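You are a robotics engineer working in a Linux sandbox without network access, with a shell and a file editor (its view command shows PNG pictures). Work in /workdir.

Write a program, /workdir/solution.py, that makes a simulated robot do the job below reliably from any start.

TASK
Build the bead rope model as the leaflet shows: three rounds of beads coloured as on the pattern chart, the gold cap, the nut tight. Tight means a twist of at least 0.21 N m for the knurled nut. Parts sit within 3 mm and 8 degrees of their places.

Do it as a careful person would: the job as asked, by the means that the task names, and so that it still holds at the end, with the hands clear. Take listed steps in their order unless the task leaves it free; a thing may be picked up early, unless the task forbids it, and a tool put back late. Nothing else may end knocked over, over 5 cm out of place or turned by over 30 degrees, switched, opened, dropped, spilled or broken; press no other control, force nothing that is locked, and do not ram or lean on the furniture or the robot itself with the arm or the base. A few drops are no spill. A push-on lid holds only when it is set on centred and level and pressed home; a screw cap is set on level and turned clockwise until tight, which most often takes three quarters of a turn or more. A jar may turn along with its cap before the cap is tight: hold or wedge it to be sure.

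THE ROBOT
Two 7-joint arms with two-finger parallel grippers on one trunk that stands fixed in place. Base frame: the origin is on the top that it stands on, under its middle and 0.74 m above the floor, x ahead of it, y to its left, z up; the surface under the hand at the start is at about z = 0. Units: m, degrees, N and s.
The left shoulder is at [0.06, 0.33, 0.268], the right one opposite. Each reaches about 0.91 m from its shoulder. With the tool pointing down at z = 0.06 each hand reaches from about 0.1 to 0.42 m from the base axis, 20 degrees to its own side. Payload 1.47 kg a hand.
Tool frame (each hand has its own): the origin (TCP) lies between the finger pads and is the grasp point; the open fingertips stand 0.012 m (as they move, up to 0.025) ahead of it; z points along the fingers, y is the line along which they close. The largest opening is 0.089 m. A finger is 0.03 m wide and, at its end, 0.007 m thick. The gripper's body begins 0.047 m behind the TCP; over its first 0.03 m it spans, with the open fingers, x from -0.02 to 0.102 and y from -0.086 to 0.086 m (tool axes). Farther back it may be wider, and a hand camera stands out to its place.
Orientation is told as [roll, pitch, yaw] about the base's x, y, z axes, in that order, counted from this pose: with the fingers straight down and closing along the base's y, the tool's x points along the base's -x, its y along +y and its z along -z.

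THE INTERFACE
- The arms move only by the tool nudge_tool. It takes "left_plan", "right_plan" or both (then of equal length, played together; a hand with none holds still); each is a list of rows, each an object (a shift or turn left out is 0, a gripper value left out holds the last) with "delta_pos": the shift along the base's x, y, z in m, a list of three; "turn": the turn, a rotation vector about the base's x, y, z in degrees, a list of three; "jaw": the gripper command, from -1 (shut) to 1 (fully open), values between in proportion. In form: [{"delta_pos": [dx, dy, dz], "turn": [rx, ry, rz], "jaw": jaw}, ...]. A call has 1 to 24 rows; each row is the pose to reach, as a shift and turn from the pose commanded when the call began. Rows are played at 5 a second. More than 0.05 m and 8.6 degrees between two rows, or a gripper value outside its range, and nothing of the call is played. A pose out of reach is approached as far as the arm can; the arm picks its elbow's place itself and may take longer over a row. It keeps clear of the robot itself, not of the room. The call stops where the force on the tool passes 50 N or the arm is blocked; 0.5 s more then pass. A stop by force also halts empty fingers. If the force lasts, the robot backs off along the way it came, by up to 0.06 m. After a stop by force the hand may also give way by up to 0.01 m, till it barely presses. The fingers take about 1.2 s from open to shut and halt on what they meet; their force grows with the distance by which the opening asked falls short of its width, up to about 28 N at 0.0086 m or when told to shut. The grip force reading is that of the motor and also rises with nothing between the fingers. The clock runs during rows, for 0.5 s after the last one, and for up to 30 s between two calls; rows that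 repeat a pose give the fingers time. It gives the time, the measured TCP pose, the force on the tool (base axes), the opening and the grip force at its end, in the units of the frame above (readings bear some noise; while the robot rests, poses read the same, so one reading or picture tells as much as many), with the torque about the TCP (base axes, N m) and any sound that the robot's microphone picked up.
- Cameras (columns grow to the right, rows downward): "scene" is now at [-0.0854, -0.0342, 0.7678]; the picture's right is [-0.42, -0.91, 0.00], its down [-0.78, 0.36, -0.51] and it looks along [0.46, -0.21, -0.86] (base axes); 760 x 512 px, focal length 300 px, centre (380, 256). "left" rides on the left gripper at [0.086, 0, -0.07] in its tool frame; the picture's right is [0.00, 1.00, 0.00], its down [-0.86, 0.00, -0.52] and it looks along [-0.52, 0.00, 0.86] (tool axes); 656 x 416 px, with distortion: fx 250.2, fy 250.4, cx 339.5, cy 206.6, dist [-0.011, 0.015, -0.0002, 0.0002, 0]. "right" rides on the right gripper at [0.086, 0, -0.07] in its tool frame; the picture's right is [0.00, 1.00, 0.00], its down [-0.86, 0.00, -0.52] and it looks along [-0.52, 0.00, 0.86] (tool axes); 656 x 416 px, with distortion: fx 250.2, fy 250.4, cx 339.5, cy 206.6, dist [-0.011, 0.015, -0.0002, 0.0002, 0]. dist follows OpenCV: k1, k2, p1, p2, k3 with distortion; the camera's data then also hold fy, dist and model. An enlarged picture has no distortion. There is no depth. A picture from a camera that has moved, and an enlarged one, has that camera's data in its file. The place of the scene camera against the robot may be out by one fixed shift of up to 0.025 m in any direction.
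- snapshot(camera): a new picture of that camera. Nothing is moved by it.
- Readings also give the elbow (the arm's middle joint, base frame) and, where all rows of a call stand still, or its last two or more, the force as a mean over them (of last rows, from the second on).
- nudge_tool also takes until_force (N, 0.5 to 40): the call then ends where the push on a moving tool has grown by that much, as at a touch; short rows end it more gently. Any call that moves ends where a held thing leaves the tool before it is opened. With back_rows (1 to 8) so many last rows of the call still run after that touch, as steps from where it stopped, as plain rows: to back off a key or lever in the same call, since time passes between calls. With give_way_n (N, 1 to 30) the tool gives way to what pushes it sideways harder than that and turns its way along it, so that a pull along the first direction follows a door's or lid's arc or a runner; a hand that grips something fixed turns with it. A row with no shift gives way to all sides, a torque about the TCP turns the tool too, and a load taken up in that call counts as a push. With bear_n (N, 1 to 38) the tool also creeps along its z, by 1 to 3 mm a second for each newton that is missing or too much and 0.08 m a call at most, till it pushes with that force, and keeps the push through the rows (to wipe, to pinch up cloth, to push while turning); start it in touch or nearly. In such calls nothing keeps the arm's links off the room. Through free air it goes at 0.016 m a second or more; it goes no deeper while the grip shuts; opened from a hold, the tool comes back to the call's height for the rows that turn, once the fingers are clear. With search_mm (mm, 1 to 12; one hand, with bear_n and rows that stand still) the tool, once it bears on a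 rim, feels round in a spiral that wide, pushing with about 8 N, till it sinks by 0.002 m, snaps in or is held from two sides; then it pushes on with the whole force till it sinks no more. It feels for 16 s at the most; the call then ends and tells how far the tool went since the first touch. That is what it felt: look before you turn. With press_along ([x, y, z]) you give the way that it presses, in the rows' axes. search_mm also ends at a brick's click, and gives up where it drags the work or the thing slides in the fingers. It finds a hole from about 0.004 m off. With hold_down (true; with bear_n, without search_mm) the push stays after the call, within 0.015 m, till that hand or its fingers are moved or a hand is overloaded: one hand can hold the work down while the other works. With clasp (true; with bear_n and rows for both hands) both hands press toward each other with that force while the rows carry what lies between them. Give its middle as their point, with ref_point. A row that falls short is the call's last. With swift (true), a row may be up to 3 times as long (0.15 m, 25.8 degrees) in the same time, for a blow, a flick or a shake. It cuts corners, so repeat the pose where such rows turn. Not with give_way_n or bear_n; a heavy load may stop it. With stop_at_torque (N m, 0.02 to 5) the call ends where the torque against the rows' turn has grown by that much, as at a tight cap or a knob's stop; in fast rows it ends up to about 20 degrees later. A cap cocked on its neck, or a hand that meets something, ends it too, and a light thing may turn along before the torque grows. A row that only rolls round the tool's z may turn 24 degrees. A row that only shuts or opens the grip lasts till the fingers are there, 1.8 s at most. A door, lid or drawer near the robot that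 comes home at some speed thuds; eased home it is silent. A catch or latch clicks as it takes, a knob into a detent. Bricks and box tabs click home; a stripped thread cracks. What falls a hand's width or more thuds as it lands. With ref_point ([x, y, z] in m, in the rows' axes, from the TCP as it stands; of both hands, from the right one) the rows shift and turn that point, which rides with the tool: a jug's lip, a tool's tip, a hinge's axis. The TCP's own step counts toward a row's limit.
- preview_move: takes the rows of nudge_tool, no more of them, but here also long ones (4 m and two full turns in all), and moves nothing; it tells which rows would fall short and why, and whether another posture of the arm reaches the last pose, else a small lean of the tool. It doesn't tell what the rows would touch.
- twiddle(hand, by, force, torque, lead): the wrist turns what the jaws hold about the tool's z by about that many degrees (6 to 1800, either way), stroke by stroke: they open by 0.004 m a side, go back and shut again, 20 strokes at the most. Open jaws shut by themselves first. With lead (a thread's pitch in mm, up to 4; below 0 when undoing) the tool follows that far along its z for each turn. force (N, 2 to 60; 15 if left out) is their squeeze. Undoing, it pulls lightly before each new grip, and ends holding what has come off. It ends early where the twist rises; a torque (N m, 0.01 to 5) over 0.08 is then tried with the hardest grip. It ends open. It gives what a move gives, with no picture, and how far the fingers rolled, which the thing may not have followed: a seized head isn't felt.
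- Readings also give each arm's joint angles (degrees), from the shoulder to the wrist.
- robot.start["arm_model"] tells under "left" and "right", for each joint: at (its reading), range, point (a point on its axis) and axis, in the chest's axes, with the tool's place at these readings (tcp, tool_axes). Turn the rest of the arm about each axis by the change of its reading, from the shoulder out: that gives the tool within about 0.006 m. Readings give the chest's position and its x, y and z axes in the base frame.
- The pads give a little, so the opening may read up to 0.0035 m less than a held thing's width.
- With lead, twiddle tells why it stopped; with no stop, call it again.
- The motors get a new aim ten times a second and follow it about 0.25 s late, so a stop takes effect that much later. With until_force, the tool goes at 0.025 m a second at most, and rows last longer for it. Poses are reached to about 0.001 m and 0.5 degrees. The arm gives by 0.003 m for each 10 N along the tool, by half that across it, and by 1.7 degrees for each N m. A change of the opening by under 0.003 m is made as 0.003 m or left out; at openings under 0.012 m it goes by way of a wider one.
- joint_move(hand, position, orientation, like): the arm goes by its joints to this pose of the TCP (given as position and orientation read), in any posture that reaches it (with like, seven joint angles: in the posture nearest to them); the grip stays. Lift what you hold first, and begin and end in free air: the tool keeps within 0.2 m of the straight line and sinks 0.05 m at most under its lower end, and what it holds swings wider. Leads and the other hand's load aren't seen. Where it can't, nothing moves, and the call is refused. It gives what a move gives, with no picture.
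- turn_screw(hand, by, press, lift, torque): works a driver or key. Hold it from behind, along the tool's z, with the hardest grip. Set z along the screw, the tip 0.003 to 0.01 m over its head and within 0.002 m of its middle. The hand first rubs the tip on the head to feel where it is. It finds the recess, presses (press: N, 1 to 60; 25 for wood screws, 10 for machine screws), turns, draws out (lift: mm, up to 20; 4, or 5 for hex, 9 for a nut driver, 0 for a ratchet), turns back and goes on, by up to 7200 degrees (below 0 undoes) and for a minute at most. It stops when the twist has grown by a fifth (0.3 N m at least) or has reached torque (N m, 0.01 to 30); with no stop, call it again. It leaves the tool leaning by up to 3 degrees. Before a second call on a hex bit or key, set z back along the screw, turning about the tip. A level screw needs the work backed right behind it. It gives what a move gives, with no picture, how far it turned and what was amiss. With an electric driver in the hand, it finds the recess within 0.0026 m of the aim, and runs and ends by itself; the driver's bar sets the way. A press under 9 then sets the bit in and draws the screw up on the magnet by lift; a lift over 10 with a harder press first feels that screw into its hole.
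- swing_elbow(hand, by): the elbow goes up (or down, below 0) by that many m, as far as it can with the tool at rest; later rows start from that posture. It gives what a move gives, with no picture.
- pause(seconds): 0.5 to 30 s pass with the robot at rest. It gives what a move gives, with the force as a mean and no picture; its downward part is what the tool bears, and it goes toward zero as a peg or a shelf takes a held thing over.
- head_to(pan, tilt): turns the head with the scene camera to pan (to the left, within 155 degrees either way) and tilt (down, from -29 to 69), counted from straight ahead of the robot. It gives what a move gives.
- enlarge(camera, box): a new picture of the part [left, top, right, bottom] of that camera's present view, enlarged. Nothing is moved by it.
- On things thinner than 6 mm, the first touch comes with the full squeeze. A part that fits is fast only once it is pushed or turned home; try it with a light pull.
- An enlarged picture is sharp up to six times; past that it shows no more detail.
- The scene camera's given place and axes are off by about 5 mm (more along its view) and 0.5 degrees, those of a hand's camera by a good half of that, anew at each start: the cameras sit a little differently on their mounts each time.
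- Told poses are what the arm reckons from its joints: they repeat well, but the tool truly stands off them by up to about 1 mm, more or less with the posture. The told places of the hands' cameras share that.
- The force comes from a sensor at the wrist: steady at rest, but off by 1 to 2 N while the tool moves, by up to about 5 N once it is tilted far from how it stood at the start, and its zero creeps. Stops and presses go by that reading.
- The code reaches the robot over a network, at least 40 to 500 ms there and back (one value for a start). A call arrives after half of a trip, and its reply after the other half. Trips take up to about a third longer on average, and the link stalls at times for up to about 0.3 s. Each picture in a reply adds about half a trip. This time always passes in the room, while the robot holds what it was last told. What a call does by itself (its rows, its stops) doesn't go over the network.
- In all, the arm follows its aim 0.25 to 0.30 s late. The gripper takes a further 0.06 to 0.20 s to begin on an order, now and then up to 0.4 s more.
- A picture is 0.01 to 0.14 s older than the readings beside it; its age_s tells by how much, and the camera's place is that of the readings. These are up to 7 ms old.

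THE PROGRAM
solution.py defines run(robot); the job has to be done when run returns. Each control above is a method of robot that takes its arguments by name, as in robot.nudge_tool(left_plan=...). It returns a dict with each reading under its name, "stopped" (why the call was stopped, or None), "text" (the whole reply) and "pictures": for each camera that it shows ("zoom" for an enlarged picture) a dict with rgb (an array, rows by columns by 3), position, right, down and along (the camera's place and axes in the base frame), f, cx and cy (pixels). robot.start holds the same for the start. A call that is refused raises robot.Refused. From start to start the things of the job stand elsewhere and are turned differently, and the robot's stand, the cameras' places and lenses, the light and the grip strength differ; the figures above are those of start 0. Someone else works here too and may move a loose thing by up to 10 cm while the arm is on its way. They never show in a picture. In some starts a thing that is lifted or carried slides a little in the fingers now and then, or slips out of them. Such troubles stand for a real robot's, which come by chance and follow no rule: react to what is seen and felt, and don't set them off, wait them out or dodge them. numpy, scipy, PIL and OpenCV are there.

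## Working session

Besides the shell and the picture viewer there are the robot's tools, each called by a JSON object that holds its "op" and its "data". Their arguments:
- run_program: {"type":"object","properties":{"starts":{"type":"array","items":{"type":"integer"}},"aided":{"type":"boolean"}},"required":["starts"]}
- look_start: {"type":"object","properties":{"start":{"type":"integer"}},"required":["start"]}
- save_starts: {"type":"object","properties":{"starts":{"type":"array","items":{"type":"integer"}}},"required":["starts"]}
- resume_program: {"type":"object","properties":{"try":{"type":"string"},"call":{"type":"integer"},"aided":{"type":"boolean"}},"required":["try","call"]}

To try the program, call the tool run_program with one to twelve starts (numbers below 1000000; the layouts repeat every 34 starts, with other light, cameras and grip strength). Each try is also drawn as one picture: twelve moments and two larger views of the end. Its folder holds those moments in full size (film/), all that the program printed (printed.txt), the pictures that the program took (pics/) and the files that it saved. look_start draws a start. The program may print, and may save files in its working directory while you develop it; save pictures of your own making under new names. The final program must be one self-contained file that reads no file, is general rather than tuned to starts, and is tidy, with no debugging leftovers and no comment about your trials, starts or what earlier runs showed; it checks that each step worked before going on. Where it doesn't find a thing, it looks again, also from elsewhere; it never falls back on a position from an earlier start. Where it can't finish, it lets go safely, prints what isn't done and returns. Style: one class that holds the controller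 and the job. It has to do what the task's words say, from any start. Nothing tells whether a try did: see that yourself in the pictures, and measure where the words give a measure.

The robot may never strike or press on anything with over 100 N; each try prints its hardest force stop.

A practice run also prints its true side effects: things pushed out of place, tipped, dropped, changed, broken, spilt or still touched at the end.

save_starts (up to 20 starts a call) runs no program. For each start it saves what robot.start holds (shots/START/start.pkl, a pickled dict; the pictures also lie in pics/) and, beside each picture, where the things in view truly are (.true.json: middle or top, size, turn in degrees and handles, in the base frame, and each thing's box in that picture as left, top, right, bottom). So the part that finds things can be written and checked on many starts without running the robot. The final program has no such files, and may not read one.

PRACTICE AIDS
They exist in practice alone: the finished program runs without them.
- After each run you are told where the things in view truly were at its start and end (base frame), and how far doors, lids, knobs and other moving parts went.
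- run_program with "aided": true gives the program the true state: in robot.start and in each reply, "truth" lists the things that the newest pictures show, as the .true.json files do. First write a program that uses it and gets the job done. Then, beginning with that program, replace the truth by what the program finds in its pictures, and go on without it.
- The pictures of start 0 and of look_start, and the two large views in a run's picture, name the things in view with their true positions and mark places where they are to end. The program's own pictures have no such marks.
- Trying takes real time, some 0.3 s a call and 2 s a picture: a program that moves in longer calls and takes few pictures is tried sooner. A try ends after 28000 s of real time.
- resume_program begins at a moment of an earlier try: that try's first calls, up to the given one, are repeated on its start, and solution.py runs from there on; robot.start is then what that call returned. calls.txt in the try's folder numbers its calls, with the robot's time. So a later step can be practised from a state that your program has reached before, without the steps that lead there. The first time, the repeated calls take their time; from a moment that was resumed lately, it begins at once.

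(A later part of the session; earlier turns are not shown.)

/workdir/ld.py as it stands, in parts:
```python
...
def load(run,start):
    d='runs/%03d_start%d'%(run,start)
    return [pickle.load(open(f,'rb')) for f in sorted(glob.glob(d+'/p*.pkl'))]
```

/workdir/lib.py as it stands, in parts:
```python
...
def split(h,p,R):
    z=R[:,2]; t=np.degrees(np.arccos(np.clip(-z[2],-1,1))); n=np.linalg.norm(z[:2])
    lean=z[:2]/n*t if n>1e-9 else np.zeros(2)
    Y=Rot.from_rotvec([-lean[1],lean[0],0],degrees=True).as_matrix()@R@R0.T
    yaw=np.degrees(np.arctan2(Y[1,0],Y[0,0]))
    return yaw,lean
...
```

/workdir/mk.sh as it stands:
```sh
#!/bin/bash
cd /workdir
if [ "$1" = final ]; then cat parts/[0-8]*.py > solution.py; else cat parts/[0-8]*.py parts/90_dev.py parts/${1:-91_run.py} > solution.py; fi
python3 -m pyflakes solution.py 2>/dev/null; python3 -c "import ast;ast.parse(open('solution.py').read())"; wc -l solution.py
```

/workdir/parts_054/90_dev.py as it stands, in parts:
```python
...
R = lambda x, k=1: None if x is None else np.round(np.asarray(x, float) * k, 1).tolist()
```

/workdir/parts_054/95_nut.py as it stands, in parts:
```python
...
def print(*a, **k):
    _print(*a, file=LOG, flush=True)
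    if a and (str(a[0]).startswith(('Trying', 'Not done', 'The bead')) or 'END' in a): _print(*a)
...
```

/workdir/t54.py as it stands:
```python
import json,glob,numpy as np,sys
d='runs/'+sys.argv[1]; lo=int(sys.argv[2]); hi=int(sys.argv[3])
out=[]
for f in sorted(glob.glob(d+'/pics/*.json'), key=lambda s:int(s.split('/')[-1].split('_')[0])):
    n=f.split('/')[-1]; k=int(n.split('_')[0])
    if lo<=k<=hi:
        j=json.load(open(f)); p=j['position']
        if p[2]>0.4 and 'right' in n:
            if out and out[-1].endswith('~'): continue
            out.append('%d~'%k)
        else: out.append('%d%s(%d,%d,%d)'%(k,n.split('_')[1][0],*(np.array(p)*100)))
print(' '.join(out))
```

{"op": "run_program", "data": {"starts": [30045,30046,30047,30048,30049,30050,30051,30052,30053,30054,30055]}}

```text
start 30045: the program ran to its end; ended at 1102 s after 779 calls; force stops 0; side effects: none; picture: runs/056_start30045/film.png
truly, at the start (base frame, m): pin stand middle [0.468, -0.25, 0.068], turned -41.0 degrees; pink model bead middle [0.71, -0.443, 0.011], turned -107.0 degrees; yellow model bead middle [0.535, -0.544, 0.011], turned 37.0 degrees; teal model bead middle [0.48, -0.401, 0.011], turned 133.0 degrees; pink model bead middle [0.238, -0.165, 0.011], turned 37.0 degrees; yellow model bead middle [0.173, 0.075, 0.011], turned -159.0 degrees; teal model bead middle [0.429, -0.444, 0.011], turned -49.0 degrees; teal model bead middle [0.665, -0.366, 0.011], turned 58.0 degrees; pink model bead middle [0.511, -0.598, 0.011], turned 67.0 degrees; yellow model bead middle [0.601, -0.206, 0.011], turned -89.0 degrees; teal model bead middle [0.418, -0.368, 0.011], turned -160.0 degrees; pink model bead middle [0.37, 0.043, 0.011], turned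 -163.0 degrees; yellow model bead middle [0.57, -0.312, 0.011], turned -54.0 degrees; yellow model bead middle [0.303, -0.419, 0.011], turned -110.0 degrees; teal model bead middle [0.641, -0.296, 0.011], turned 147.0 degrees; pink model bead middle [0.347, -0.218, 0.011], turned 168.0 degrees
truly, at the end (base frame, m): pin stand middle [0.468, -0.25, 0.068], turned -41.0 degrees; pink model bead middle [0.499, -0.239, 0.059], turned -66.0 degrees; yellow model bead middle [0.462, -0.283, 0.059], turned 80.0 degrees; teal model bead middle [0.461, -0.283, 0.037], turned 175.0 degrees; pink model bead middle [0.444, -0.229, 0.037], turned 16.0 degrees; yellow model bead middle [0.493, -0.272, 0.081], turned 163.0 degrees; teal model bead middle [0.437, -0.262, 0.081], turned -39.0 degrees; teal model bead middle [0.499, -0.24, 0.081], turned 87.0 degrees; pink model bead middle [0.474, -0.219, 0.081], turned 129.0 degrees; yellow model bead middle [0.437, -0.261, 0.037], turned -107.0 degrees; teal model bead middle [0.475, -0.218, 0.037], turned -114.0 degrees; pink model bead middle [0.437, -0.261, 0.059], turned 147.0 degrees; yellow model bead middle [0.499, -0.239, 0.037], turned -29.0 degrees; yellow model bead middle [0.475, -0.219, 0.059], turned -67.0 degrees; teal model bead middle [0.493, -0.272, 0.059], turned 155.0 degrees; pink model bead middle [0.494, -0.271, 0.037], turned 164.0 degrees
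The bead rope model is built and its nut is tight: it bore 0.41 N m.

start 30046: the program ran to its end; ended at 1076 s after 794 calls; force stops 0; side effects: none; picture: runs/056_start30046/film.png
truly, at the start (base frame, m): pin stand middle [0.396, -0.265, 0.068], turned -39.0 degrees; pink model bead middle [0.557, -0.444, 0.011], turned -1.0 degrees; yellow model bead middle [0.459, -0.551, 0.011], turned 99.0 degrees; teal model bead middle [0.646, -0.437, 0.011], turned -108.0 degrees; pink model bead middle [0.227, -0.106, 0.011], turned 118.0 degrees; yellow model bead middle [0.161, -0.06, 0.011], turned 175.0 degrees; teal model bead middle [0.542, -0.645, 0.011], turned -171.0 degrees; teal model bead middle [0.34, -0.092, 0.011], turned -41.0 degrees; pink model bead middle [0.497, -0.375, 0.011], turned -86.0 degrees; yellow model bead middle [0.101, -0.145, 0.011], turned 96.0 degrees; teal model bead middle [0.397, -0.482, 0.011], turned -29.0 degrees; pink model bead middle [0.214, -0.21, 0.011], turned 43.0 degrees; yellow model bead middle [0.308, -0.152, 0.011], turned 89.0 degrees; yellow model bead middle [0.287, -0.394, 0.011], turned 63.0 degrees; teal model bead middle [0.565, -0.323, 0.011], turned 180.0 degrees; pink model bead middle [0.473, -0.484, 0.011], turned -146.0 degrees
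truly, at the end (base frame, m): pin stand middle [0.396, -0.265, 0.068], turned -39.0 degrees; pink model bead middle [0.428, -0.253, 0.059], turned 41.0 degrees; yellow model bead middle [0.401, -0.233, 0.059], turned 144.0 degrees; teal model bead middle [0.37, -0.245, 0.059], turned -65.0 degrees; pink model bead middle [0.365, -0.276, 0.059], turned 70.0 degrees; yellow model bead middle [0.391, -0.298, 0.059], turned 158.0 degrees; teal model bead middle [0.365, -0.277, 0.081], turned -133.0 degrees; teal model bead middle [0.391, -0.297, 0.037], turned -47.0 degrees; pink model bead middle [0.421, -0.286, 0.037], turned -70.0 degrees; yellow model bead middle [0.37, -0.244, 0.081], turned 156.0 degrees; teal model bead middle [0.421, -0.287, 0.059], turned 21.0 degrees; pink model bead middle [0.401, -0.233, 0.081], turned -67.0 degrees; yellow model bead middle [0.365, -0.276, 0.037], turned 60.0 degrees; yellow model bead middle [0.426, -0.254, 0.037], turned 109.0 degrees; teal model bead middle [0.4, -0.233, 0.037], turned -161.0 degrees; pink model bead middle [0.37, -0.245, 0.037], turned -101.0 degrees
The bead rope model is built and its nut is tight: it bore 0.35 N m.

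start 30047: the program ran to its end; ended at 1172 s after 810 calls; force stops 0; side effects: none; picture: runs/056_start30047/film.png
truly, at the start (base frame, m): pin stand middle [0.509, -0.205, 0.068], turned 128.0 degrees; pink model bead middle [0.323, -0.393, 0.011], turned 21.0 degrees; yellow model bead middle [0.557, -0.499, 0.011], turned -31.0 degrees; teal model bead middle [0.714, -0.443, 0.011], turned 22.0 degrees; pink model bead middle [0.225, -0.331, 0.011], turned 9.0 degrees; yellow model bead middle [0.113, 0.083, 0.011], turned 139.0 degrees; teal model bead middle [0.616, -0.534, 0.011], turned -37.0 degrees; teal model bead middle [0.242, -0.182, 0.011], turned 99.0 degrees; pink model bead middle [0.309, -0.203, 0.011], turned 11.0 degrees; yellow model bead middle [0.114, -0.044, 0.011], turned 1.0 degrees; teal model bead middle [0.418, -0.036, 0.011], turned -52.0 degrees; pink model bead middle [0.116, -0.218, 0.011], turned -75.0 degrees; yellow model bead middle [0.761, -0.479, 0.011], turned -165.0 degrees; yellow model bead middle [0.537, -0.358, 0.011], turned -26.0 degrees; teal model bead middle [0.628, -0.397, 0.011], turned -115.0 degrees; pink model bead middle [0.71, -0.58, 0.011], turned -41.0 degrees
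truly, at the end (base frame, m): pin stand middle [0.509, -0.205, 0.068], turned 128.0 degrees; pink model bead middle [0.476, -0.209, 0.059], turned 55.0 degrees; yellow model bead middle [0.541, -0.201, 0.037], turned 20.0 degrees; teal model bead middle [0.476, -0.21, 0.081], turned 57.0 degrees; pink model bead middle [0.521, -0.175, 0.081], turned 45.0 degrees; yellow model bead middle [0.529, -0.231, 0.081], turned 71.0 degrees; teal model bead middle [0.541, -0.201, 0.081], turned -2.0 degrees; teal model bead middle [0.488, -0.179, 0.059], turned 91.0 degrees; pink model bead middle [0.488, -0.179, 0.037], turned 16.0 degrees; yellow model bead middle [0.497, -0.235, 0.059], turned -90.0 degrees; teal model bead middle [0.497, -0.235, 0.037], turned -59.0 degrees; pink model bead middle [0.496, -0.235, 0.081], turned -124.0 degrees; yellow model bead middle [0.488, -0.18, 0.081], turned 153.0 degrees; yellow model bead middle [0.476, -0.21, 0.037], turned 1.0 degrees; teal model bead middle [0.529, -0.232, 0.059], turned -84.0 degrees; pink model bead middle [0.541, -0.201, 0.059], turned -59.0 degrees
The bead rope model is built and its nut is tight: it bore 0.49 N m.

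start 30048: the program ran to its end; ended at 932 s after 667 calls; force stops 0; side effects: none; picture: runs/056_start30048/film.png
truly, at the start (base frame, m): pin stand middle [0.445, -0.137, 0.068], turned 153.0 degrees; pink model bead middle [0.443, -0.343, 0.011], turned -123.0 degrees; yellow model bead middle [0.382, -0.279, 0.011], turned -44.0 degrees; teal model bead middle [0.602, -0.365, 0.011], turned 23.0 degrees; pink model bead middle [0.105, 0.143, 0.011], turned -24.0 degrees; yellow model bead middle [0.185, -0.127, 0.011], turned 119.0 degrees; teal model bead middle [0.554, -0.205, 0.011], turned -76.0 degrees; teal model bead middle [0.474, -0.39, 0.011], turned 112.0 degrees; pink model bead middle [0.579, -0.308, 0.011], turned -4.0 degrees; yellow model bead middle [0.168, -0.031, 0.011], turned -155.0 degrees; teal model bead middle [0.34, -0.014, 0.011], turned -100.0 degrees; pink model bead middle [0.128, 0.016, 0.011], turned -177.0 degrees; yellow model bead middle [0.339, -0.232, 0.011], turned 5.0 degrees; yellow model bead middle [0.426, -0.462, 0.011], turned 147.0 degrees; teal model bead middle [0.307, -0.346, 0.011], turned -13.0 degrees; pink model bead middle [0.391, -0.521, 0.011], turned -108.0 degrees
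truly, at the end (base frame, m): pin stand middle [0.445, -0.137, 0.068], turned 153.0 degrees; pink model bead middle [0.443, -0.103, 0.037], turned -120.0 degrees; yellow model bead middle [0.474, -0.151, 0.037], turned -17.0 degrees; teal model bead middle [0.475, -0.151, 0.081], turned -8.0 degrees; pink model bead middle [0.474, -0.151, 0.059], turned -62.0 degrees; yellow model bead middle [0.474, -0.119, 0.059], turned 98.0 degrees; teal model bead middle [0.473, -0.118, 0.037], turned -35.0 degrees; teal model bead middle [0.416, -0.122, 0.081], turned 169.0 degrees; pink model bead middle [0.447, -0.169, 0.037], turned 10.0 degrees; yellow model bead middle [0.418, -0.154, 0.059], turned 157.0 degrees; teal model bead middle [0.418, -0.155, 0.037], turned -106.0 degrees; pink model bead middle [0.473, -0.119, 0.081], turned -173.0 degrees; yellow model bead middle [0.416, -0.121, 0.037], turned 41.0 degrees; yellow model bead middle [0.448, -0.17, 0.081], turned -156.0 degrees; teal model bead middle [0.442, -0.104, 0.059], turned 29.0 degrees; pink model bead middle [0.417, -0.122, 0.059], turned -41.0 degrees
Trying again: the arm fell short
Trying again: the arm fell short
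Trying again: the arm fell short
Trying again: the arm fell short
Trying again: the arm fell short
Not done: round 3 of the beads, the gold cap, the nut on the rod, the nut tight

start 30049: the program ran to its end; ended at 1186 s after 765 calls; force stops 0; side effects: none; picture: runs/056_start30049/film.png
truly, at the start (base frame, m): pin stand middle [0.504, -0.269, 0.068], turned -129.0 degrees; pink model bead middle [0.455, -0.44, 0.011], turned 180.0 degrees; yellow model bead middle [0.359, -0.506, 0.011], turned -153.0 degrees; teal model bead middle [0.626, -0.357, 0.011], turned -14.0 degrees; pink model bead middle [0.23, 0.103, 0.011], turned 61.0 degrees; yellow model bead middle [0.215, -0.094, 0.011], turned 43.0 degrees; teal model bead middle [0.398, -0.418, 0.011], turned 58.0 degrees; teal model bead middle [0.51, -0.493, 0.011], turned -169.0 degrees; pink model bead middle [0.238, -0.331, 0.011], turned -21.0 degrees; yellow model bead middle [0.423, -0.357, 0.011], turned 165.0 degrees; teal model bead middle [0.277, 0.061, 0.011], turned 31.0 degrees; pink model bead middle [0.123, -0.12, 0.011], turned -157.0 degrees; yellow model bead middle [0.62, -0.2, 0.011], turned 174.0 degrees; yellow model bead middle [0.594, -0.421, 0.011], turned -93.0 degrees; teal model bead middle [0.358, -0.189, 0.011], turned 162.0 degrees; pink model bead middle [0.286, -0.16, 0.011], turned -36.0 degrees
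truly, at the end (base frame, m): pin stand middle [0.504, -0.269, 0.068], turned -129.0 degrees; pink model bead middle [0.492, -0.238, 0.037], turned -141.0 degrees; yellow model bead middle [0.524, -0.243, 0.059], turned -100.0 degrees; teal model bead middle [0.483, -0.294, 0.037], turned -12.0 degrees; pink model bead middle [0.524, -0.244, 0.081], turned 54.0 degrees; yellow model bead middle [0.515, -0.3, 0.081], turned 0.0 degrees; teal model bead middle [0.492, -0.239, 0.059], turned 99.0 degrees; teal model bead middle [0.471, -0.265, 0.081], turned -136.0 degrees; yellow model bead middle [0.471, -0.264, 0.037], turned 176.0 degrees; teal model bead middle [0.535, -0.274, 0.081], turned -24.0 degrees; pink model bead middle [0.471, -0.264, 0.059], turned 127.0 degrees; yellow model bead middle [0.483, -0.294, 0.059], turned 171.0 degrees; yellow model bead middle [0.536, -0.274, 0.037], turned -69.0 degrees; teal model bead middle [0.524, -0.243, 0.037], turned 176.0 degrees; pink model bead middle [0.516, -0.3, 0.037], turned -50.0 degrees; yellow model bead middle [0.491, -0.239, 0.081], turned 87.0 degrees
The bead rope model is built and its nut is tight: it bore 0.49 N m.

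start 30050: the program ran to its end; ended at 1394 s after 819 calls; force stops 0; side effects: none; picture: runs/056_start30050/film.png
truly, at the start (base frame, m): pin stand middle [0.403, -0.148, 0.068], turned -45.0 degrees; pink model bead middle [0.295, -0.109, 0.011], turned 52.0 degrees; yellow model bead middle [0.491, -0.273, 0.011], turned -75.0 degrees; teal model bead middle [0.529, -0.374, 0.011], turned 110.0 degrees; pink model bead middle [0.159, -0.207, 0.011], turned 52.0 degrees; yellow model bead middle [0.324, -0.236, 0.011], turned -98.0 degrees; teal model bead middle [0.544, -0.185, 0.011], turned -86.0 degrees; teal model bead middle [0.39, -0.538, 0.011], turned -114.0 degrees; pink model bead middle [0.333, -0.338, 0.011], turned -168.0 degrees; yellow model bead middle [0.377, 0.003, 0.011], turned 175.0 degrees; teal model bead middle [0.057, -0.052, 0.011], turned -25.0 degrees; pink model bead middle [0.197, 0.159, 0.011], turned -36.0 degrees; yellow model bead middle [0.591, -0.257, 0.011], turned -35.0 degrees; yellow model bead middle [0.538, -0.49, 0.011], turned -165.0 degrees; teal model bead middle [0.295, 0.098, 0.011], turned 45.0 degrees; pink model bead middle [0.448, -0.436, 0.011], turned 83.0 degrees
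truly, at the end (base frame, m): pin stand middle [0.403, -0.148, 0.068], turned -45.0 degrees; pink model bead middle [0.38, -0.125, 0.037], turned 69.0 degrees; yellow model bead middle [0.434, -0.14, 0.037], turned -46.0 degrees; teal model bead middle [0.395, -0.18, 0.037], turned 156.0 degrees; pink model bead middle [0.394, -0.18, 0.081], turned 21.0 degrees; yellow model bead middle [0.372, -0.156, 0.037], turned -87.0 degrees; teal model bead middle [0.411, -0.117, 0.037], turned -56.0 degrees; teal model bead middle [0.37, -0.157, 0.081], turned -57.0 degrees; pink model bead middle [0.427, -0.172, 0.037], turned -106.0 degrees; yellow model bead middle [0.411, -0.116, 0.059], turned 162.0 degrees; teal model bead middle [0.435, -0.14, 0.081], turned 38.0 degrees; pink model bead middle [0.436, -0.14, 0.059], turned -70.0 degrees; yellow model bead middle [0.395, -0.181, 0.059], turned -3.0 degrees; yellow model bead middle [0.426, -0.171, 0.081], turned -77.0 degrees; teal model bead middle [0.427, -0.171, 0.059], turned 23.0 degrees; pink model bead middle [0.371, -0.157, 0.059], turned 125.0 degrees
The bead rope model is built and its nut is tight: it bore 0.53 N m.

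start 30051: the program ran to its end; ended at 1210 s after 792 calls; force stops 0; side effects: none; picture: runs/056_start30051/film.png
truly, at the start (base frame, m): pin stand middle [0.518, -0.221, 0.068], turned 51.0 degrees; pink model bead middle [0.392, -0.341, 0.011], turned 33.0 degrees; yellow model bead middle [0.526, -0.405, 0.011], turned -27.0 degrees; teal model bead middle [0.48, -0.632, 0.011], turned -123.0 degrees; pink model bead middle [0.297, -0.257, 0.011], turned -161.0 degrees; yellow model bead middle [0.451, -0.121, 0.011], turned -91.0 degrees; teal model bead middle [0.523, -0.497, 0.011], turned -99.0 degrees; teal model bead middle [0.34, -0.378, 0.011], turned -140.0 degrees; pink model bead middle [0.605, -0.545, 0.011], turned 133.0 degrees; yellow model bead middle [0.221, -0.08, 0.011], turned -55.0 degrees; teal model bead middle [0.221, 0.124, 0.011], turned -146.0 degrees; pink model bead middle [0.29, -0.115, 0.011], turned -120.0 degrees; yellow model bead middle [0.6, -0.464, 0.011], turned 31.0 degrees; yellow model bead middle [0.619, -0.407, 0.011], turned 21.0 degrees; teal model bead middle [0.592, -0.331, 0.011], turned 131.0 degrees; pink model bead middle [0.378, -0.234, 0.011], turned -129.0 degrees
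truly, at the end (base frame, m): pin stand middle [0.518, -0.221, 0.068], turned 51.0 degrees; pink model bead middle [0.506, -0.19, 0.037], turned 62.0 degrees; yellow model bead middle [0.551, -0.226, 0.037], turned 15.0 degrees; teal model bead middle [0.506, -0.191, 0.059], turned -40.0 degrees; pink model bead middle [0.485, -0.216, 0.059], turned -154.0 degrees; yellow model bead middle [0.485, -0.215, 0.037], turned -69.0 degrees; teal model bead middle [0.53, -0.252, 0.059], turned -47.0 degrees; teal model bead middle [0.497, -0.247, 0.037], turned -106.0 degrees; pink model bead middle [0.539, -0.195, 0.081], turned 160.0 degrees; yellow model bead middle [0.53, -0.253, 0.081], turned -90.0 degrees; teal model bead middle [0.55, -0.226, 0.081], turned 160.0 degrees; pink model bead middle [0.551, -0.227, 0.059], turned -120.0 degrees; yellow model bead middle [0.498, -0.246, 0.059], turned 78.0 degrees; yellow model bead middle [0.538, -0.196, 0.059], turned 51.0 degrees; teal model bead middle [0.538, -0.197, 0.037], turned 156.0 degrees; pink model bead middle [0.53, -0.251, 0.037], turned -117.0 degrees
The bead rope model is built and its nut is tight: it bore 0.43 N m.

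start 30052: the program ran to its end; ended at 1139 s after 787 calls; force stops 0; side effects: none; picture: runs/056_start30052/film.png
truly, at the start (base frame, m): pin stand middle [0.476, -0.248, 0.068], turned 42.0 degrees; pink model bead middle [0.516, -0.134, 0.011], turned -56.0 degrees; yellow model bead middle [0.492, -0.462, 0.011], turned -45.0 degrees; teal model bead middle [0.413, -0.562, 0.011], turned 34.0 degrees; pink model bead middle [0.339, -0.206, 0.011], turned 1.0 degrees; yellow model bead middle [0.243, -0.364, 0.011], turned -161.0 degrees; teal model bead middle [0.566, -0.558, 0.011], turned -51.0 degrees; teal model bead middle [0.371, -0.299, 0.011], turned -87.0 degrees; pink model bead middle [0.585, -0.493, 0.011], turned 18.0 degrees; yellow model bead middle [0.441, -0.126, 0.011], turned -86.0 degrees; teal model bead middle [0.207, -0.286, 0.011], turned 92.0 degrees; pink model bead middle [0.379, 0.014, 0.011], turned -150.0 degrees; yellow model bead middle [0.629, -0.435, 0.011], turned -95.0 degrees; yellow model bead middle [0.298, -0.505, 0.011], turned -117.0 degrees; teal model bead middle [0.635, -0.306, 0.011], turned 135.0 degrees; pink model bead middle [0.557, -0.327, 0.011], turned 68.0 degrees
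truly, at the end (base frame, m): pin stand middle [0.476, -0.248, 0.068], turned 42.0 degrees; pink model bead middle [0.445, -0.238, 0.059], turned -70.0 degrees; yellow model bead middle [0.5, -0.226, 0.059], turned -7.0 degrees; teal model bead middle [0.47, -0.215, 0.059], turned 75.0 degrees; pink model bead middle [0.469, -0.216, 0.037], turned -18.0 degrees; yellow model bead middle [0.468, -0.215, 0.081], turned -60.0 degrees; teal model bead middle [0.444, -0.238, 0.081], turned -1.0 degrees; teal model bead middle [0.452, -0.271, 0.037], turned -83.0 degrees; pink model bead middle [0.501, -0.225, 0.081], turned 66.0 degrees; yellow model bead middle [0.445, -0.237, 0.037], turned -85.0 degrees; teal model bead middle [0.507, -0.258, 0.081], turned 82.0 degrees; pink model bead middle [0.452, -0.269, 0.081], turned 173.0 degrees; yellow model bead middle [0.451, -0.27, 0.059], turned -82.0 degrees; yellow model bead middle [0.482, -0.28, 0.081], turned -57.0 degrees; teal model bead middle [0.483, -0.279, 0.059], turned 161.0 degrees; pink model bead middle [0.484, -0.28, 0.037], turned 81.0 degrees
The bead rope model is built and its nut is tight: it bore 0.49 N m.

start 30053: the program ran to its end; ended at 1176 s after 789 calls; force stops 0; side effects: none; picture: runs/056_start30053/film.png
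truly, at the start (base frame, m): pin stand middle [0.434, -0.185, 0.068], turned -140.0 degrees; pink model bead middle [0.642, -0.348, 0.011], turned -129.0 degrees; yellow model bead middle [0.531, -0.295, 0.011], turned 11.0 degrees; teal model bead middle [0.595, -0.507, 0.011], turned 39.0 degrees; pink model bead middle [0.294, -0.143, 0.011], turned 19.0 degrees; yellow model bead middle [0.492, -0.085, 0.011], turned -89.0 degrees; teal model bead middle [0.61, -0.297, 0.011], turned -90.0 degrees; teal model bead middle [0.393, -0.446, 0.011], turned -163.0 degrees; pink model bead middle [0.425, -0.4, 0.011], turned 80.0 degrees; yellow model bead middle [0.299, -0.342, 0.011], turned -161.0 degrees; teal model bead middle [0.268, 0.003, 0.011], turned -152.0 degrees; pink model bead middle [0.566, -0.154, 0.011], turned 107.0 degrees; yellow model bead middle [0.498, -0.478, 0.011], turned 61.0 degrees; yellow model bead middle [0.562, -0.42, 0.011], turned -140.0 degrees; teal model bead middle [0.239, -0.271, 0.011], turned 45.0 degrees; pink model bead middle [0.712, -0.428, 0.011], turned 127.0 degrees
truly, at the end (base frame, m): pin stand middle [0.434, -0.185, 0.068], turned -141.0 degrees; pink model bead middle [0.428, -0.153, 0.081], turned -89.0 degrees; yellow model bead middle [0.439, -0.218, 0.059], turned 89.0 degrees; teal model bead middle [0.408, -0.206, 0.081], turned 63.0 degrees; pink model bead middle [0.403, -0.174, 0.037], turned 15.0 degrees; yellow model bead middle [0.403, -0.174, 0.081], turned 146.0 degrees; teal model bead middle [0.429, -0.152, 0.037], turned -59.0 degrees; teal model bead middle [0.403, -0.174, 0.059], turned -101.0 degrees; pink model bead middle [0.458, -0.164, 0.059], turned 112.0 degrees; yellow model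 bead middle [0.459, -0.163, 0.037], turned -112.0 degrees; pink model bead middle [0.408, -0.206, 0.059], turned 108.0 degrees; yellow model bead middle [0.464, -0.197, 0.081], turned 145.0 degrees; yellow model bead middle [0.429, -0.152, 0.059], turned -102.0 degrees; teal model bead middle [0.459, -0.164, 0.081], turned 67.0 degrees; pink model bead middle [0.439, -0.217, 0.081], turned 167.0 degrees; yellow model bead middle [0.409, -0.206, 0.037], turned 59.0 degrees
Trying again: a part slipped out of the fingers
The bead rope model is built and its nut is tight: it bore 0.53 N m.

start 30054: the program ran to its end; ended at 1075 s after 781 calls; force stops 0; side effects: none; picture: runs/056_start30054/film.png
truly, at the start (base frame, m): pin stand middle [0.474, -0.295, 0.068], turned 15.0 degrees; pink model bead middle [0.331, -0.214, 0.011], turned 175.0 degrees; yellow model bead middle [0.741, -0.382, 0.011], turned 157.0 degrees; teal model bead middle [0.637, -0.247, 0.011], turned -118.0 degrees; pink model bead middle [0.387, -0.089, 0.011], turned 38.0 degrees; yellow model bead middle [0.096, -0.101, 0.011], turned 56.0 degrees; teal model bead middle [0.636, -0.448, 0.011], turned -28.0 degrees; teal model bead middle [0.571, -0.504, 0.011], turned -127.0 degrees; pink model bead middle [0.157, -0.189, 0.011], turned 132.0 degrees; yellow model bead middle [0.565, -0.152, 0.011], turned -42.0 degrees; teal model bead middle [0.294, -0.12, 0.011], turned -7.0 degrees; pink model bead middle [0.372, -0.429, 0.011], turned 70.0 degrees; yellow model bead middle [0.525, -0.544, 0.011], turned 132.0 degrees; yellow model bead middle [0.305, -0.449, 0.011], turned 133.0 degrees; teal model bead middle [0.689, -0.199, 0.011], turned -158.0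 degrees; pink model bead middle [0.217, -0.219, 0.011], turned 19.0 degrees
truly, at the end (base frame, m): pin stand middle [0.474, -0.295, 0.068], turned 15.0 degrees; pink model bead middle [0.497, -0.318, 0.037], turned 175.0 degrees; yellow model bead middle [0.497, -0.32, 0.081], turned -156.0 degrees; teal model bead middle [0.466, -0.326, 0.037], turned -97.0 degrees; pink model bead middle [0.442, -0.303, 0.059], turned -11.0 degrees; yellow model bead middle [0.452, -0.272, 0.081], turned -19.0 degrees; teal model bead middle [0.451, -0.272, 0.059], turned -2.0 degrees; teal model bead middle [0.443, -0.303, 0.081], turned -103.0 degrees; pink model bead middle [0.466, -0.328, 0.081], turned 112.0 degrees; yellow model bead middle [0.443, -0.303, 0.037], turned -73.0 degrees; teal model bead middle [0.497, -0.319, 0.059], turned -21.0 degrees; pink model bead middle [0.451, -0.272, 0.037], turned 113.0 degrees; yellow model bead middle [0.465, -0.327, 0.059], turned -172.0 degrees; yellow model bead middle [0.482, -0.264, 0.059], turned -179.0 degrees; teal model bead middle [0.506, -0.287, 0.081], turned 82.0 degrees; pink model bead middle [0.483, -0.263, 0.081], turned -130.0 degrees
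The bead rope model is built and its nut is tight: it bore 0.50 N m.

start 30055: the program ran to its end; ended at 1024 s after 763 calls; force stops 0; side effects: none; picture: runs/056_start30055/film.png
truly, at the start (base frame, m): pin stand middle [0.478, -0.224, 0.068], turned -42.0 degrees; pink model bead middle [0.636, -0.481, 0.011], turned -142.0 degrees; yellow model bead middle [0.621, -0.548, 0.011], turned -131.0 degrees; teal model bead middle [0.541, -0.369, 0.011], turned -135.0 degrees; pink model bead middle [0.33, -0.249, 0.011], turned 91.0 degrees; yellow model bead middle [0.515, -0.445, 0.011], turned -38.0 degrees; teal model bead middle [0.407, -0.533, 0.011], turned 20.0 degrees; teal model bead middle [0.413, -0.14, 0.011], turned -130.0 degrees; pink model bead middle [0.639, -0.251, 0.011], turned 160.0 degrees; yellow model bead middle [0.351, 0.048, 0.011], turned -30.0 degrees; teal model bead middle [0.368, -0.402, 0.011], turned 167.0 degrees; pink model bead middle [0.265, -0.188, 0.011], turned 74.0 degrees; yellow model bead middle [0.605, -0.297, 0.011], turned 160.0 degrees; yellow model bead middle [0.379, -0.328, 0.011], turned -140.0 degrees; teal model bead middle [0.308, -0.065, 0.011], turned 138.0 degrees; pink model bead middle [0.437, -0.384, 0.011], turned 87.0 degrees
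truly, at the end (base frame, m): pin stand middle [0.478, -0.224, 0.068], turned -43.0 degrees; pink model bead middle [0.47, -0.256, 0.081], turned -114.0 degrees; yellow model bead middle [0.453, -0.202, 0.081], turned -93.0 degrees; teal model bead middle [0.471, -0.256, 0.037], turned -102.0 degrees; pink model bead middle [0.454, -0.203, 0.037], turned 85.0 degrees; yellow model bead middle [0.484, -0.193, 0.059], turned 16.0 degrees; teal model bead middle [0.454, -0.203, 0.059], turned 66.0 degrees; teal model bead middle [0.485, -0.192, 0.037], turned -153.0 degrees; pink model bead middle [0.51, -0.214, 0.059], turned -169.0 degrees; yellow model bead middle [0.501, -0.246, 0.081], turned -58.0 degrees; teal model bead middle [0.502, -0.246, 0.059], turned -157.0 degrees; pink model bead middle [0.485, -0.192, 0.081], turned 61.0 degrees; yellow model bead middle [0.446, -0.234, 0.037], turned 171.0 degrees; yellow model bead middle [0.509, -0.215, 0.037], turned -108.0 degrees; teal model bead middle [0.446, -0.234, 0.081], turned 103.0 degrees; pink model bead middle [0.503, -0.246, 0.037], turned 107.0 degrees
The bead rope model is built and its nut is tight: it bore 0.45 N m.
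```

View /workdir/runs/056_start30048/film.png

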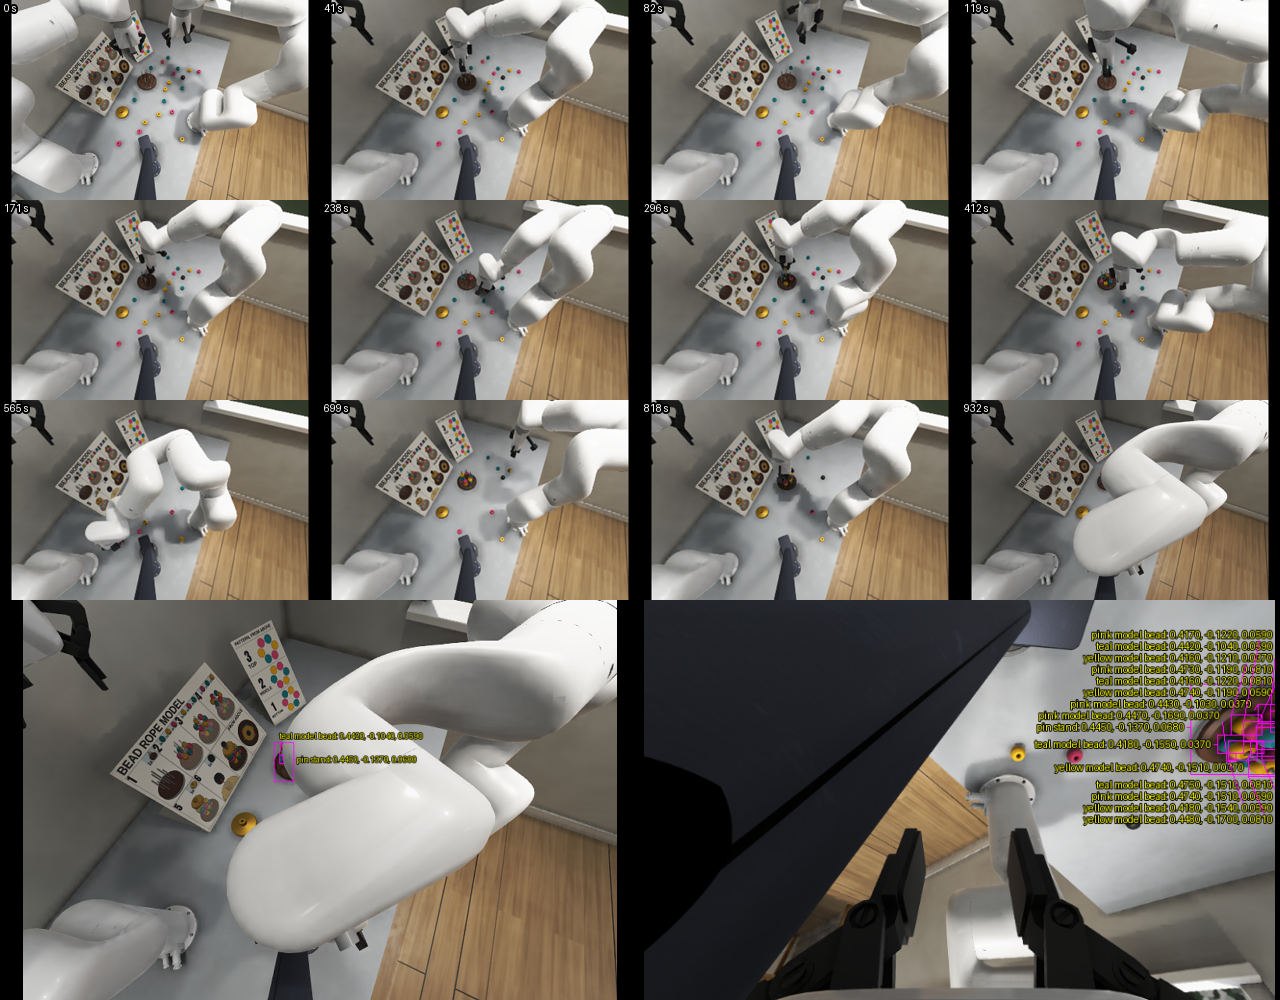

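```bash
cd /workdir; tail -90 runs/056_start30048/calls.txt | tr '\n' ';'; echo; python3 t54.py 056_start30048 560 670; cat runs/056_start30048/pics/$(ls runs/056_start30048/pics | grep json | sort -n | tail -1)
```

```text
577 803.6 s nudge_tool;578 805.3 s nudge_tool;579 807.7 s nudge_tool;580 808.7 s nudge_tool;581 809.9 s pause;582 810.2 s enlarge;583 811.4 s nudge_tool;584 814.4 s nudge_tool;585 815.6 s nudge_tool;586 816.8 s nudge_tool;587 818.0 s nudge_tool;588 819.3 s pause;589 819.6 s enlarge;590 821.0 s nudge_tool;591 822.2 s nudge_tool;592 823.4 s nudge_tool;593 826.0 s nudge_tool;594 827.4 s nudge_tool;595 829.0 s nudge_tool;596 830.3 s pause;597 830.5 s enlarge;598 831.9 s nudge_tool;599 836.7 s nudge_tool;600 837.0 s snapshot;601 837.5 s preview_move;602 839.0 s nudge_tool;603 839.3 s snapshot;604 840.8 s pause;605 841.1 s enlarge;606 842.5 s nudge_tool;607 844.9 s nudge_tool;608 846.7 s nudge_tool;609 847.9 s nudge_tool;610 849.5 s nudge_tool;611 851.7 s nudge_tool;612 852.7 s nudge_tool;613 854.0 s pause;614 854.3 s enlarge;615 855.5 s nudge_tool;616 858.5 s nudge_tool;617 859.7 s nudge_tool;618 861.0 s pause;619 861.2 s enlarge;620 862.6 s nudge_tool;621 863.8 s nudge_tool;622 865.0 s nudge_tool;623 867.2 s nudge_tool;624 868.6 s nudge_tool;625 870.0 s nudge_tool;626 871.2 s pause;627 871.5 s enlarge;628 875.5 s nudge_tool;629 879.4 s nudge_tool;630 883.1 s nudge_tool;631 883.4 s snapshot;632 883.9 s preview_move;633 885.9 s nudge_tool;634 886.2 s snapshot;635 887.6 s pause;636 887.9 s enlarge;637 889.4 s nudge_tool;638 891.8 s nudge_tool;639 893.8 s nudge_tool;640 895.6 s nudge_tool;641 896.9 s nudge_tool;642 900.7 s nudge_tool;643 904.5 s nudge_tool;644 906.9 s nudge_tool;645 907.9 s nudge_tool;646 908.2 s snapshot;647 909.8 s nudge_tool;648 913.1 s nudge_tool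;649 914.1 s nudge_tool;650 914.4 s snapshot;651 915.9 s nudge_tool;652 917.6 s joint_move;653 919.2 s joint_move;654 920.2 s nudge_tool;655 921.2 s nudge_tool;656 921.5 s snapshot;657 923.0 s nudge_tool;658 924.0 s nudge_tool;659 925.0 s nudge_tool;660 925.3 s snapshot;661 926.8 s nudge_tool;662 927.8 s nudge_tool;663 928.8 s nudge_tool;664 929.1 s snapshot;665 930.8 s nudge_tool;666 932.0 s nudge_tool;
567z(45,-26,25) 573z(45,-26,20) 580z(45,-26,24) 585r(21,4,26) 588r(21,4,15) 590z(21,4,15) 601z(54,-6,25) 610z(54,-6,20) 616z(54,-6,24) 620r(45,-30,25) 623r(45,-30,15) 625z(45,-30,15) 634z(33,-8,25) 642z(33,-8,20) 650z(33,-8,24) 653r(69,-37,25) 656r(69,-37,15) 658z(69,-37,15) 667z(55,-19,25)
{"position": [-0.0529, 0.0153, 0.4125], "right": [0.9972, 0.0755, 0.0028], "down": [0.0543, -0.7414, 0.6689], "along": [0.0525, -0.6668, -0.7434], "f": 250.2, "cx": 339.5, "cy": 206.6, "fy": 250.4, "dist": [-0.011, 0.015, -0.0002, 0.0002, 0], "model": "radial", "age_s": 0.019}
```

```bash
cd /workdir && python3 - <<'EOF'
import json,glob,numpy as np
fs=sorted(glob.glob('runs/056_start30048/pics/*.json'), key=lambda s:int(s.split('/')[-1].split('_')[0]))
for f in fs[-16:]:
    j=json.load(open(f)); p=np.array(j['position']); R=np.array([j['right'],j['down'],j['along']]).T
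    L=np.array([[0,1,0],[-0.86,0,-0.52],[-0.52,0,0.86]]).T
    A=R@L.T; t=p-A@[0.086,0,-0.07]
    print(f.split('/')[-1], np.round(t,3), 'yaw',round(np.degrees(np.arctan2(-A[1,0],-A[0,0]))), 'z',np.round(A[:,2],2))
EOF
./mk.sh
```

```text
642_zoom.json [ 0.412 -0.12   0.135] yaw -27 z [ 0.01 -0.   -1.  ]
650_zoom.json [ 0.414 -0.121  0.179] yaw -26 z [ 0.02 -0.01 -1.  ]
653_right.json [ 0.609 -0.366  0.189] yaw 176 z [-0.    0.01 -1.  ]
656_right.json [ 0.608 -0.365  0.088] yaw 176 z [ 0. -0. -1.]
658_zoom.json [ 0.608 -0.365  0.088] yaw 176 z [ 0. -0. -1.]
667_zoom.json [ 0.48  -0.154  0.187] yaw 154 z [ 0.01 -0.   -1.01]
672_zoom.json [ 0.48  -0.154  0.135] yaw 153 z [-0.    0.   -1.01]
681_zoom.json [ 0.479 -0.153  0.179] yaw 154 z [-0.    0.   -1.01]
685_right.json [ 0.091 -0.062  0.19 ] yaw 26 z [-0.31 -0.14 -0.94]
688_right.json [ 0.001 -0.194  0.089] yaw 56 z [-0.28 -0.42 -0.87]
690_zoom.json [ 0.001 -0.194  0.089] yaw 56 z [-0.28 -0.42 -0.87]
701_right.json [-0.023 -0.074  0.359] yaw -153 z [ 0.31  0.16 -0.94]
706_right.json [-0.045 -0.083  0.359] yaw -86 z [ 0.02 -0.19 -0.99]
712_right.json [-0.045 -0.082  0.36 ] yaw -86 z [ 0.02 -0.19 -0.99]
716_right.json [-0.045 -0.082  0.359] yaw -86 z [ 0.01 -0.18 -0.99]
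720_right.json [-0.045 -0.083  0.36 ] yaw -86 z [ 0.02 -0.19 -0.99]
1736 solution.py
```

{"op": "run_program", "data": {"starts": [30048], "aided": true}}

```text
start 30048: the program ran to its end; ended at 1357 s after 872 calls; force stops 0; side effects: none; picture: runs/057_start30048/film.png
truly, at the start (base frame, m): pin stand middle [0.445, -0.137, 0.068], turned 153.0 degrees; pink model bead middle [0.443, -0.343, 0.011], turned -123.0 degrees; yellow model bead middle [0.382, -0.279, 0.011], turned -44.0 degrees; teal model bead middle [0.602, -0.365, 0.011], turned 23.0 degrees; pink model bead middle [0.105, 0.143, 0.011], turned -24.0 degrees; yellow model bead middle [0.185, -0.127, 0.011], turned 119.0 degrees; teal model bead middle [0.554, -0.205, 0.011], turned -76.0 degrees; teal model bead middle [0.474, -0.39, 0.011], turned 112.0 degrees; pink model bead middle [0.579, -0.308, 0.011], turned -4.0 degrees; yellow model bead middle [0.168, -0.031, 0.011], turned -155.0 degrees; teal model bead middle [0.34, -0.014, 0.011], turned -100.0 degrees; pink model bead middle [0.128, 0.016, 0.011], turned -177.0 degrees; yellow model bead middle [0.339, -0.232, 0.011], turned 5.0 degrees; yellow model bead middle [0.426, -0.462, 0.011], turned 147.0 degrees; teal model bead middle [0.307, -0.346, 0.011], turned -13.0 degrees; pink model bead middle [0.391, -0.521, 0.011], turned -108.0 degrees
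truly, at the end (base frame, m): pin stand middle [0.445, -0.137, 0.068], turned 153.0 degrees; pink model bead middle [0.443, -0.103, 0.037], turned -97.0 degrees; yellow model bead middle [0.475, -0.151, 0.037], turned 13.0 degrees; teal model bead middle [0.474, -0.151, 0.081], turned 112.0 degrees; pink model bead middle [0.475, -0.151, 0.059], turned -63.0 degrees; yellow model bead middle [0.472, -0.118, 0.059], turned 100.0 degrees; teal model bead middle [0.472, -0.118, 0.037], turned -35.0 degrees; teal model bead middle [0.415, -0.122, 0.081], turned 168.0 degrees; pink model bead middle [0.447, -0.169, 0.037], turned 26.0 degrees; yellow model bead middle [0.419, -0.155, 0.059], turned 152.0 degrees; teal model bead middle [0.417, -0.155, 0.037], turned -107.0 degrees; pink model bead middle [0.472, -0.118, 0.081], turned -162.0 degrees; yellow model bead middle [0.416, -0.122, 0.037], turned 40.0 degrees; yellow model bead middle [0.448, -0.169, 0.081], turned -149.0 degrees; teal model bead middle [0.444, -0.103, 0.059], turned 18.0 degrees; pink model bead middle [0.416, -0.122, 0.059], turned -42.0 degrees
The bead rope model is built and its nut is tight: it bore 0.46 N m.
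1356.5 END 723 s real, calls 872 [3, 3, 3, 3, 3, 3] True True True [14.0, 22.0, 33.0, 46.0, 37.0]
```

```bash
cd /workdir && rm -f v/a.png && python3 - <<'EOF'
import cv2,numpy as np
d='runs/056_start30048/pics/'
ims=[cv2.imread(d+n+'.png') for n in ('685_right','688_right','690_zoom','701_right')]
ims=[cv2.resize(i,(656,416)) for i in ims]
cv2.imwrite('v/a.png',np.vstack([np.hstack(ims[:2]),np.hstack(ims[2:])]))
EOF
grep -n "plan_grip" runs/057_start30048/log.txt | cut -c1-150 | tail -12; grep -n -A9 "plan_grip ('yellow', \[-\?[0-9]\.\|plan_grip ('yellow', \[-" runs/057_start30048/log.txt | cut -c1-220
```

```text
123: 601.5 c432 p95 plan_grip ('teal', [304.6, -346.4], [229.1, 0.0], [0.19, 0.19], np.float64(-0.005))
135: 648.8 c466 p101 plan_grip ('yellow', [168.4, -33.7], [20.3, 0.0], [0.19, 0.19], np.float64(-0.005))
146: 700.5 c502 p107 plan_grip ('yellow', [427.1, -462.7], [50.6, 0.0], [0.19, 0.19], np.float64(-0.005))
157: 744.2 c535 p113 plan_grip ('pink', [126.4, 15.2], [120.7, 0.0], [0.19, 0.19], np.float64(-0.005))
168: 787.7 c566 p119 plan_grip ('teal', [473.4, -389.4], [289.4, 0.0], [0.19, 0.19], np.float64(-0.005))
179: 834.2 c601 p125 plan_grip ('teal', [603.1, -365.1], [70.5, 0.0], [0.19, 0.19], np.float64(-0.005))
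190: 879.1 c631 p131 plan_grip ('yellow', [-4.3, -196.9], [301.8, 30.0], [0.19, 0.19], np.float64(-0.005))
195: 920.2 c653 p134 plan_grip ('yellow', [521.9, -374.1], [249.4, 0.0], [0.19, 0.19], np.float64(-0.005))
207: 960.2 c685 p140 plan_grip ('pink', [171.1, -211.0], [180.0, -20.0], [0.19, 0.19], np.float64(-0.005))
213: 994.5 c708 p143 plan_grip ('pink', [509.3, -336.7], [20.2, 0.0], [0.19, 0.19], np.float64(-0.005))
224:1039.6 c742 p149 plan_grip ('cap', [284.7, 79.1], [170.0, 0.0], [0.19, 0.19], 0.0)
238:1095.4 c781 p155 plan_grip ('nut', [387.5, -386.5], [180.0, 0.0], [0.2, 0.19], 0.0)
190: 879.1 c631 p131 plan_grip ('yellow', [-4.3, -196.9], [301.8, 30.0], [0.19, 0.19], np.float64(-0.005))
191- 895.4 c640 p134 fit_resting (0.88, [-0.4, 0.6], [-0.0, 0.0, 1.0])
192- 902.6 c644 p134 take (0.0289, [-4.3, -0.0, 19.7])
193- 917.6 REPLY nudge_tool stopped in row 12 (right hand): the force on the tool changed by as much as was asked; the None | right_position: [0.5183, -0.3791, 0.0301] / right_wrist_force: [-0.5, -0.5, 0.2] / right_gripp
194- 920.2 c653 p134 put_down (4, [444.5, -136.6, -86.5])
195- 920.2 c653 p134 plan_grip ('yellow', [521.9, -374.1], [249.4, 0.0], [0.19, 0.19], np.float64(-0.005))
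196- 927.1 c661 p137 fit_resting (0.74, [-0.1, -0.8], [-0.0, -0.0, 1.0])
197- 934.1 c665 p137 take (0.0289, [-5.1, 0.0, 17.7])
198- 939.5 c668 p137 right_posture ('LEFT', [10.6, -2.1, 20.7, 125.5, 0.3, 56.3, -62.5])
199- 941.9 c671 p138 fit_held [0.82, [-5.1, 0.2, 17.1], [-0.8, 0.4]]
```

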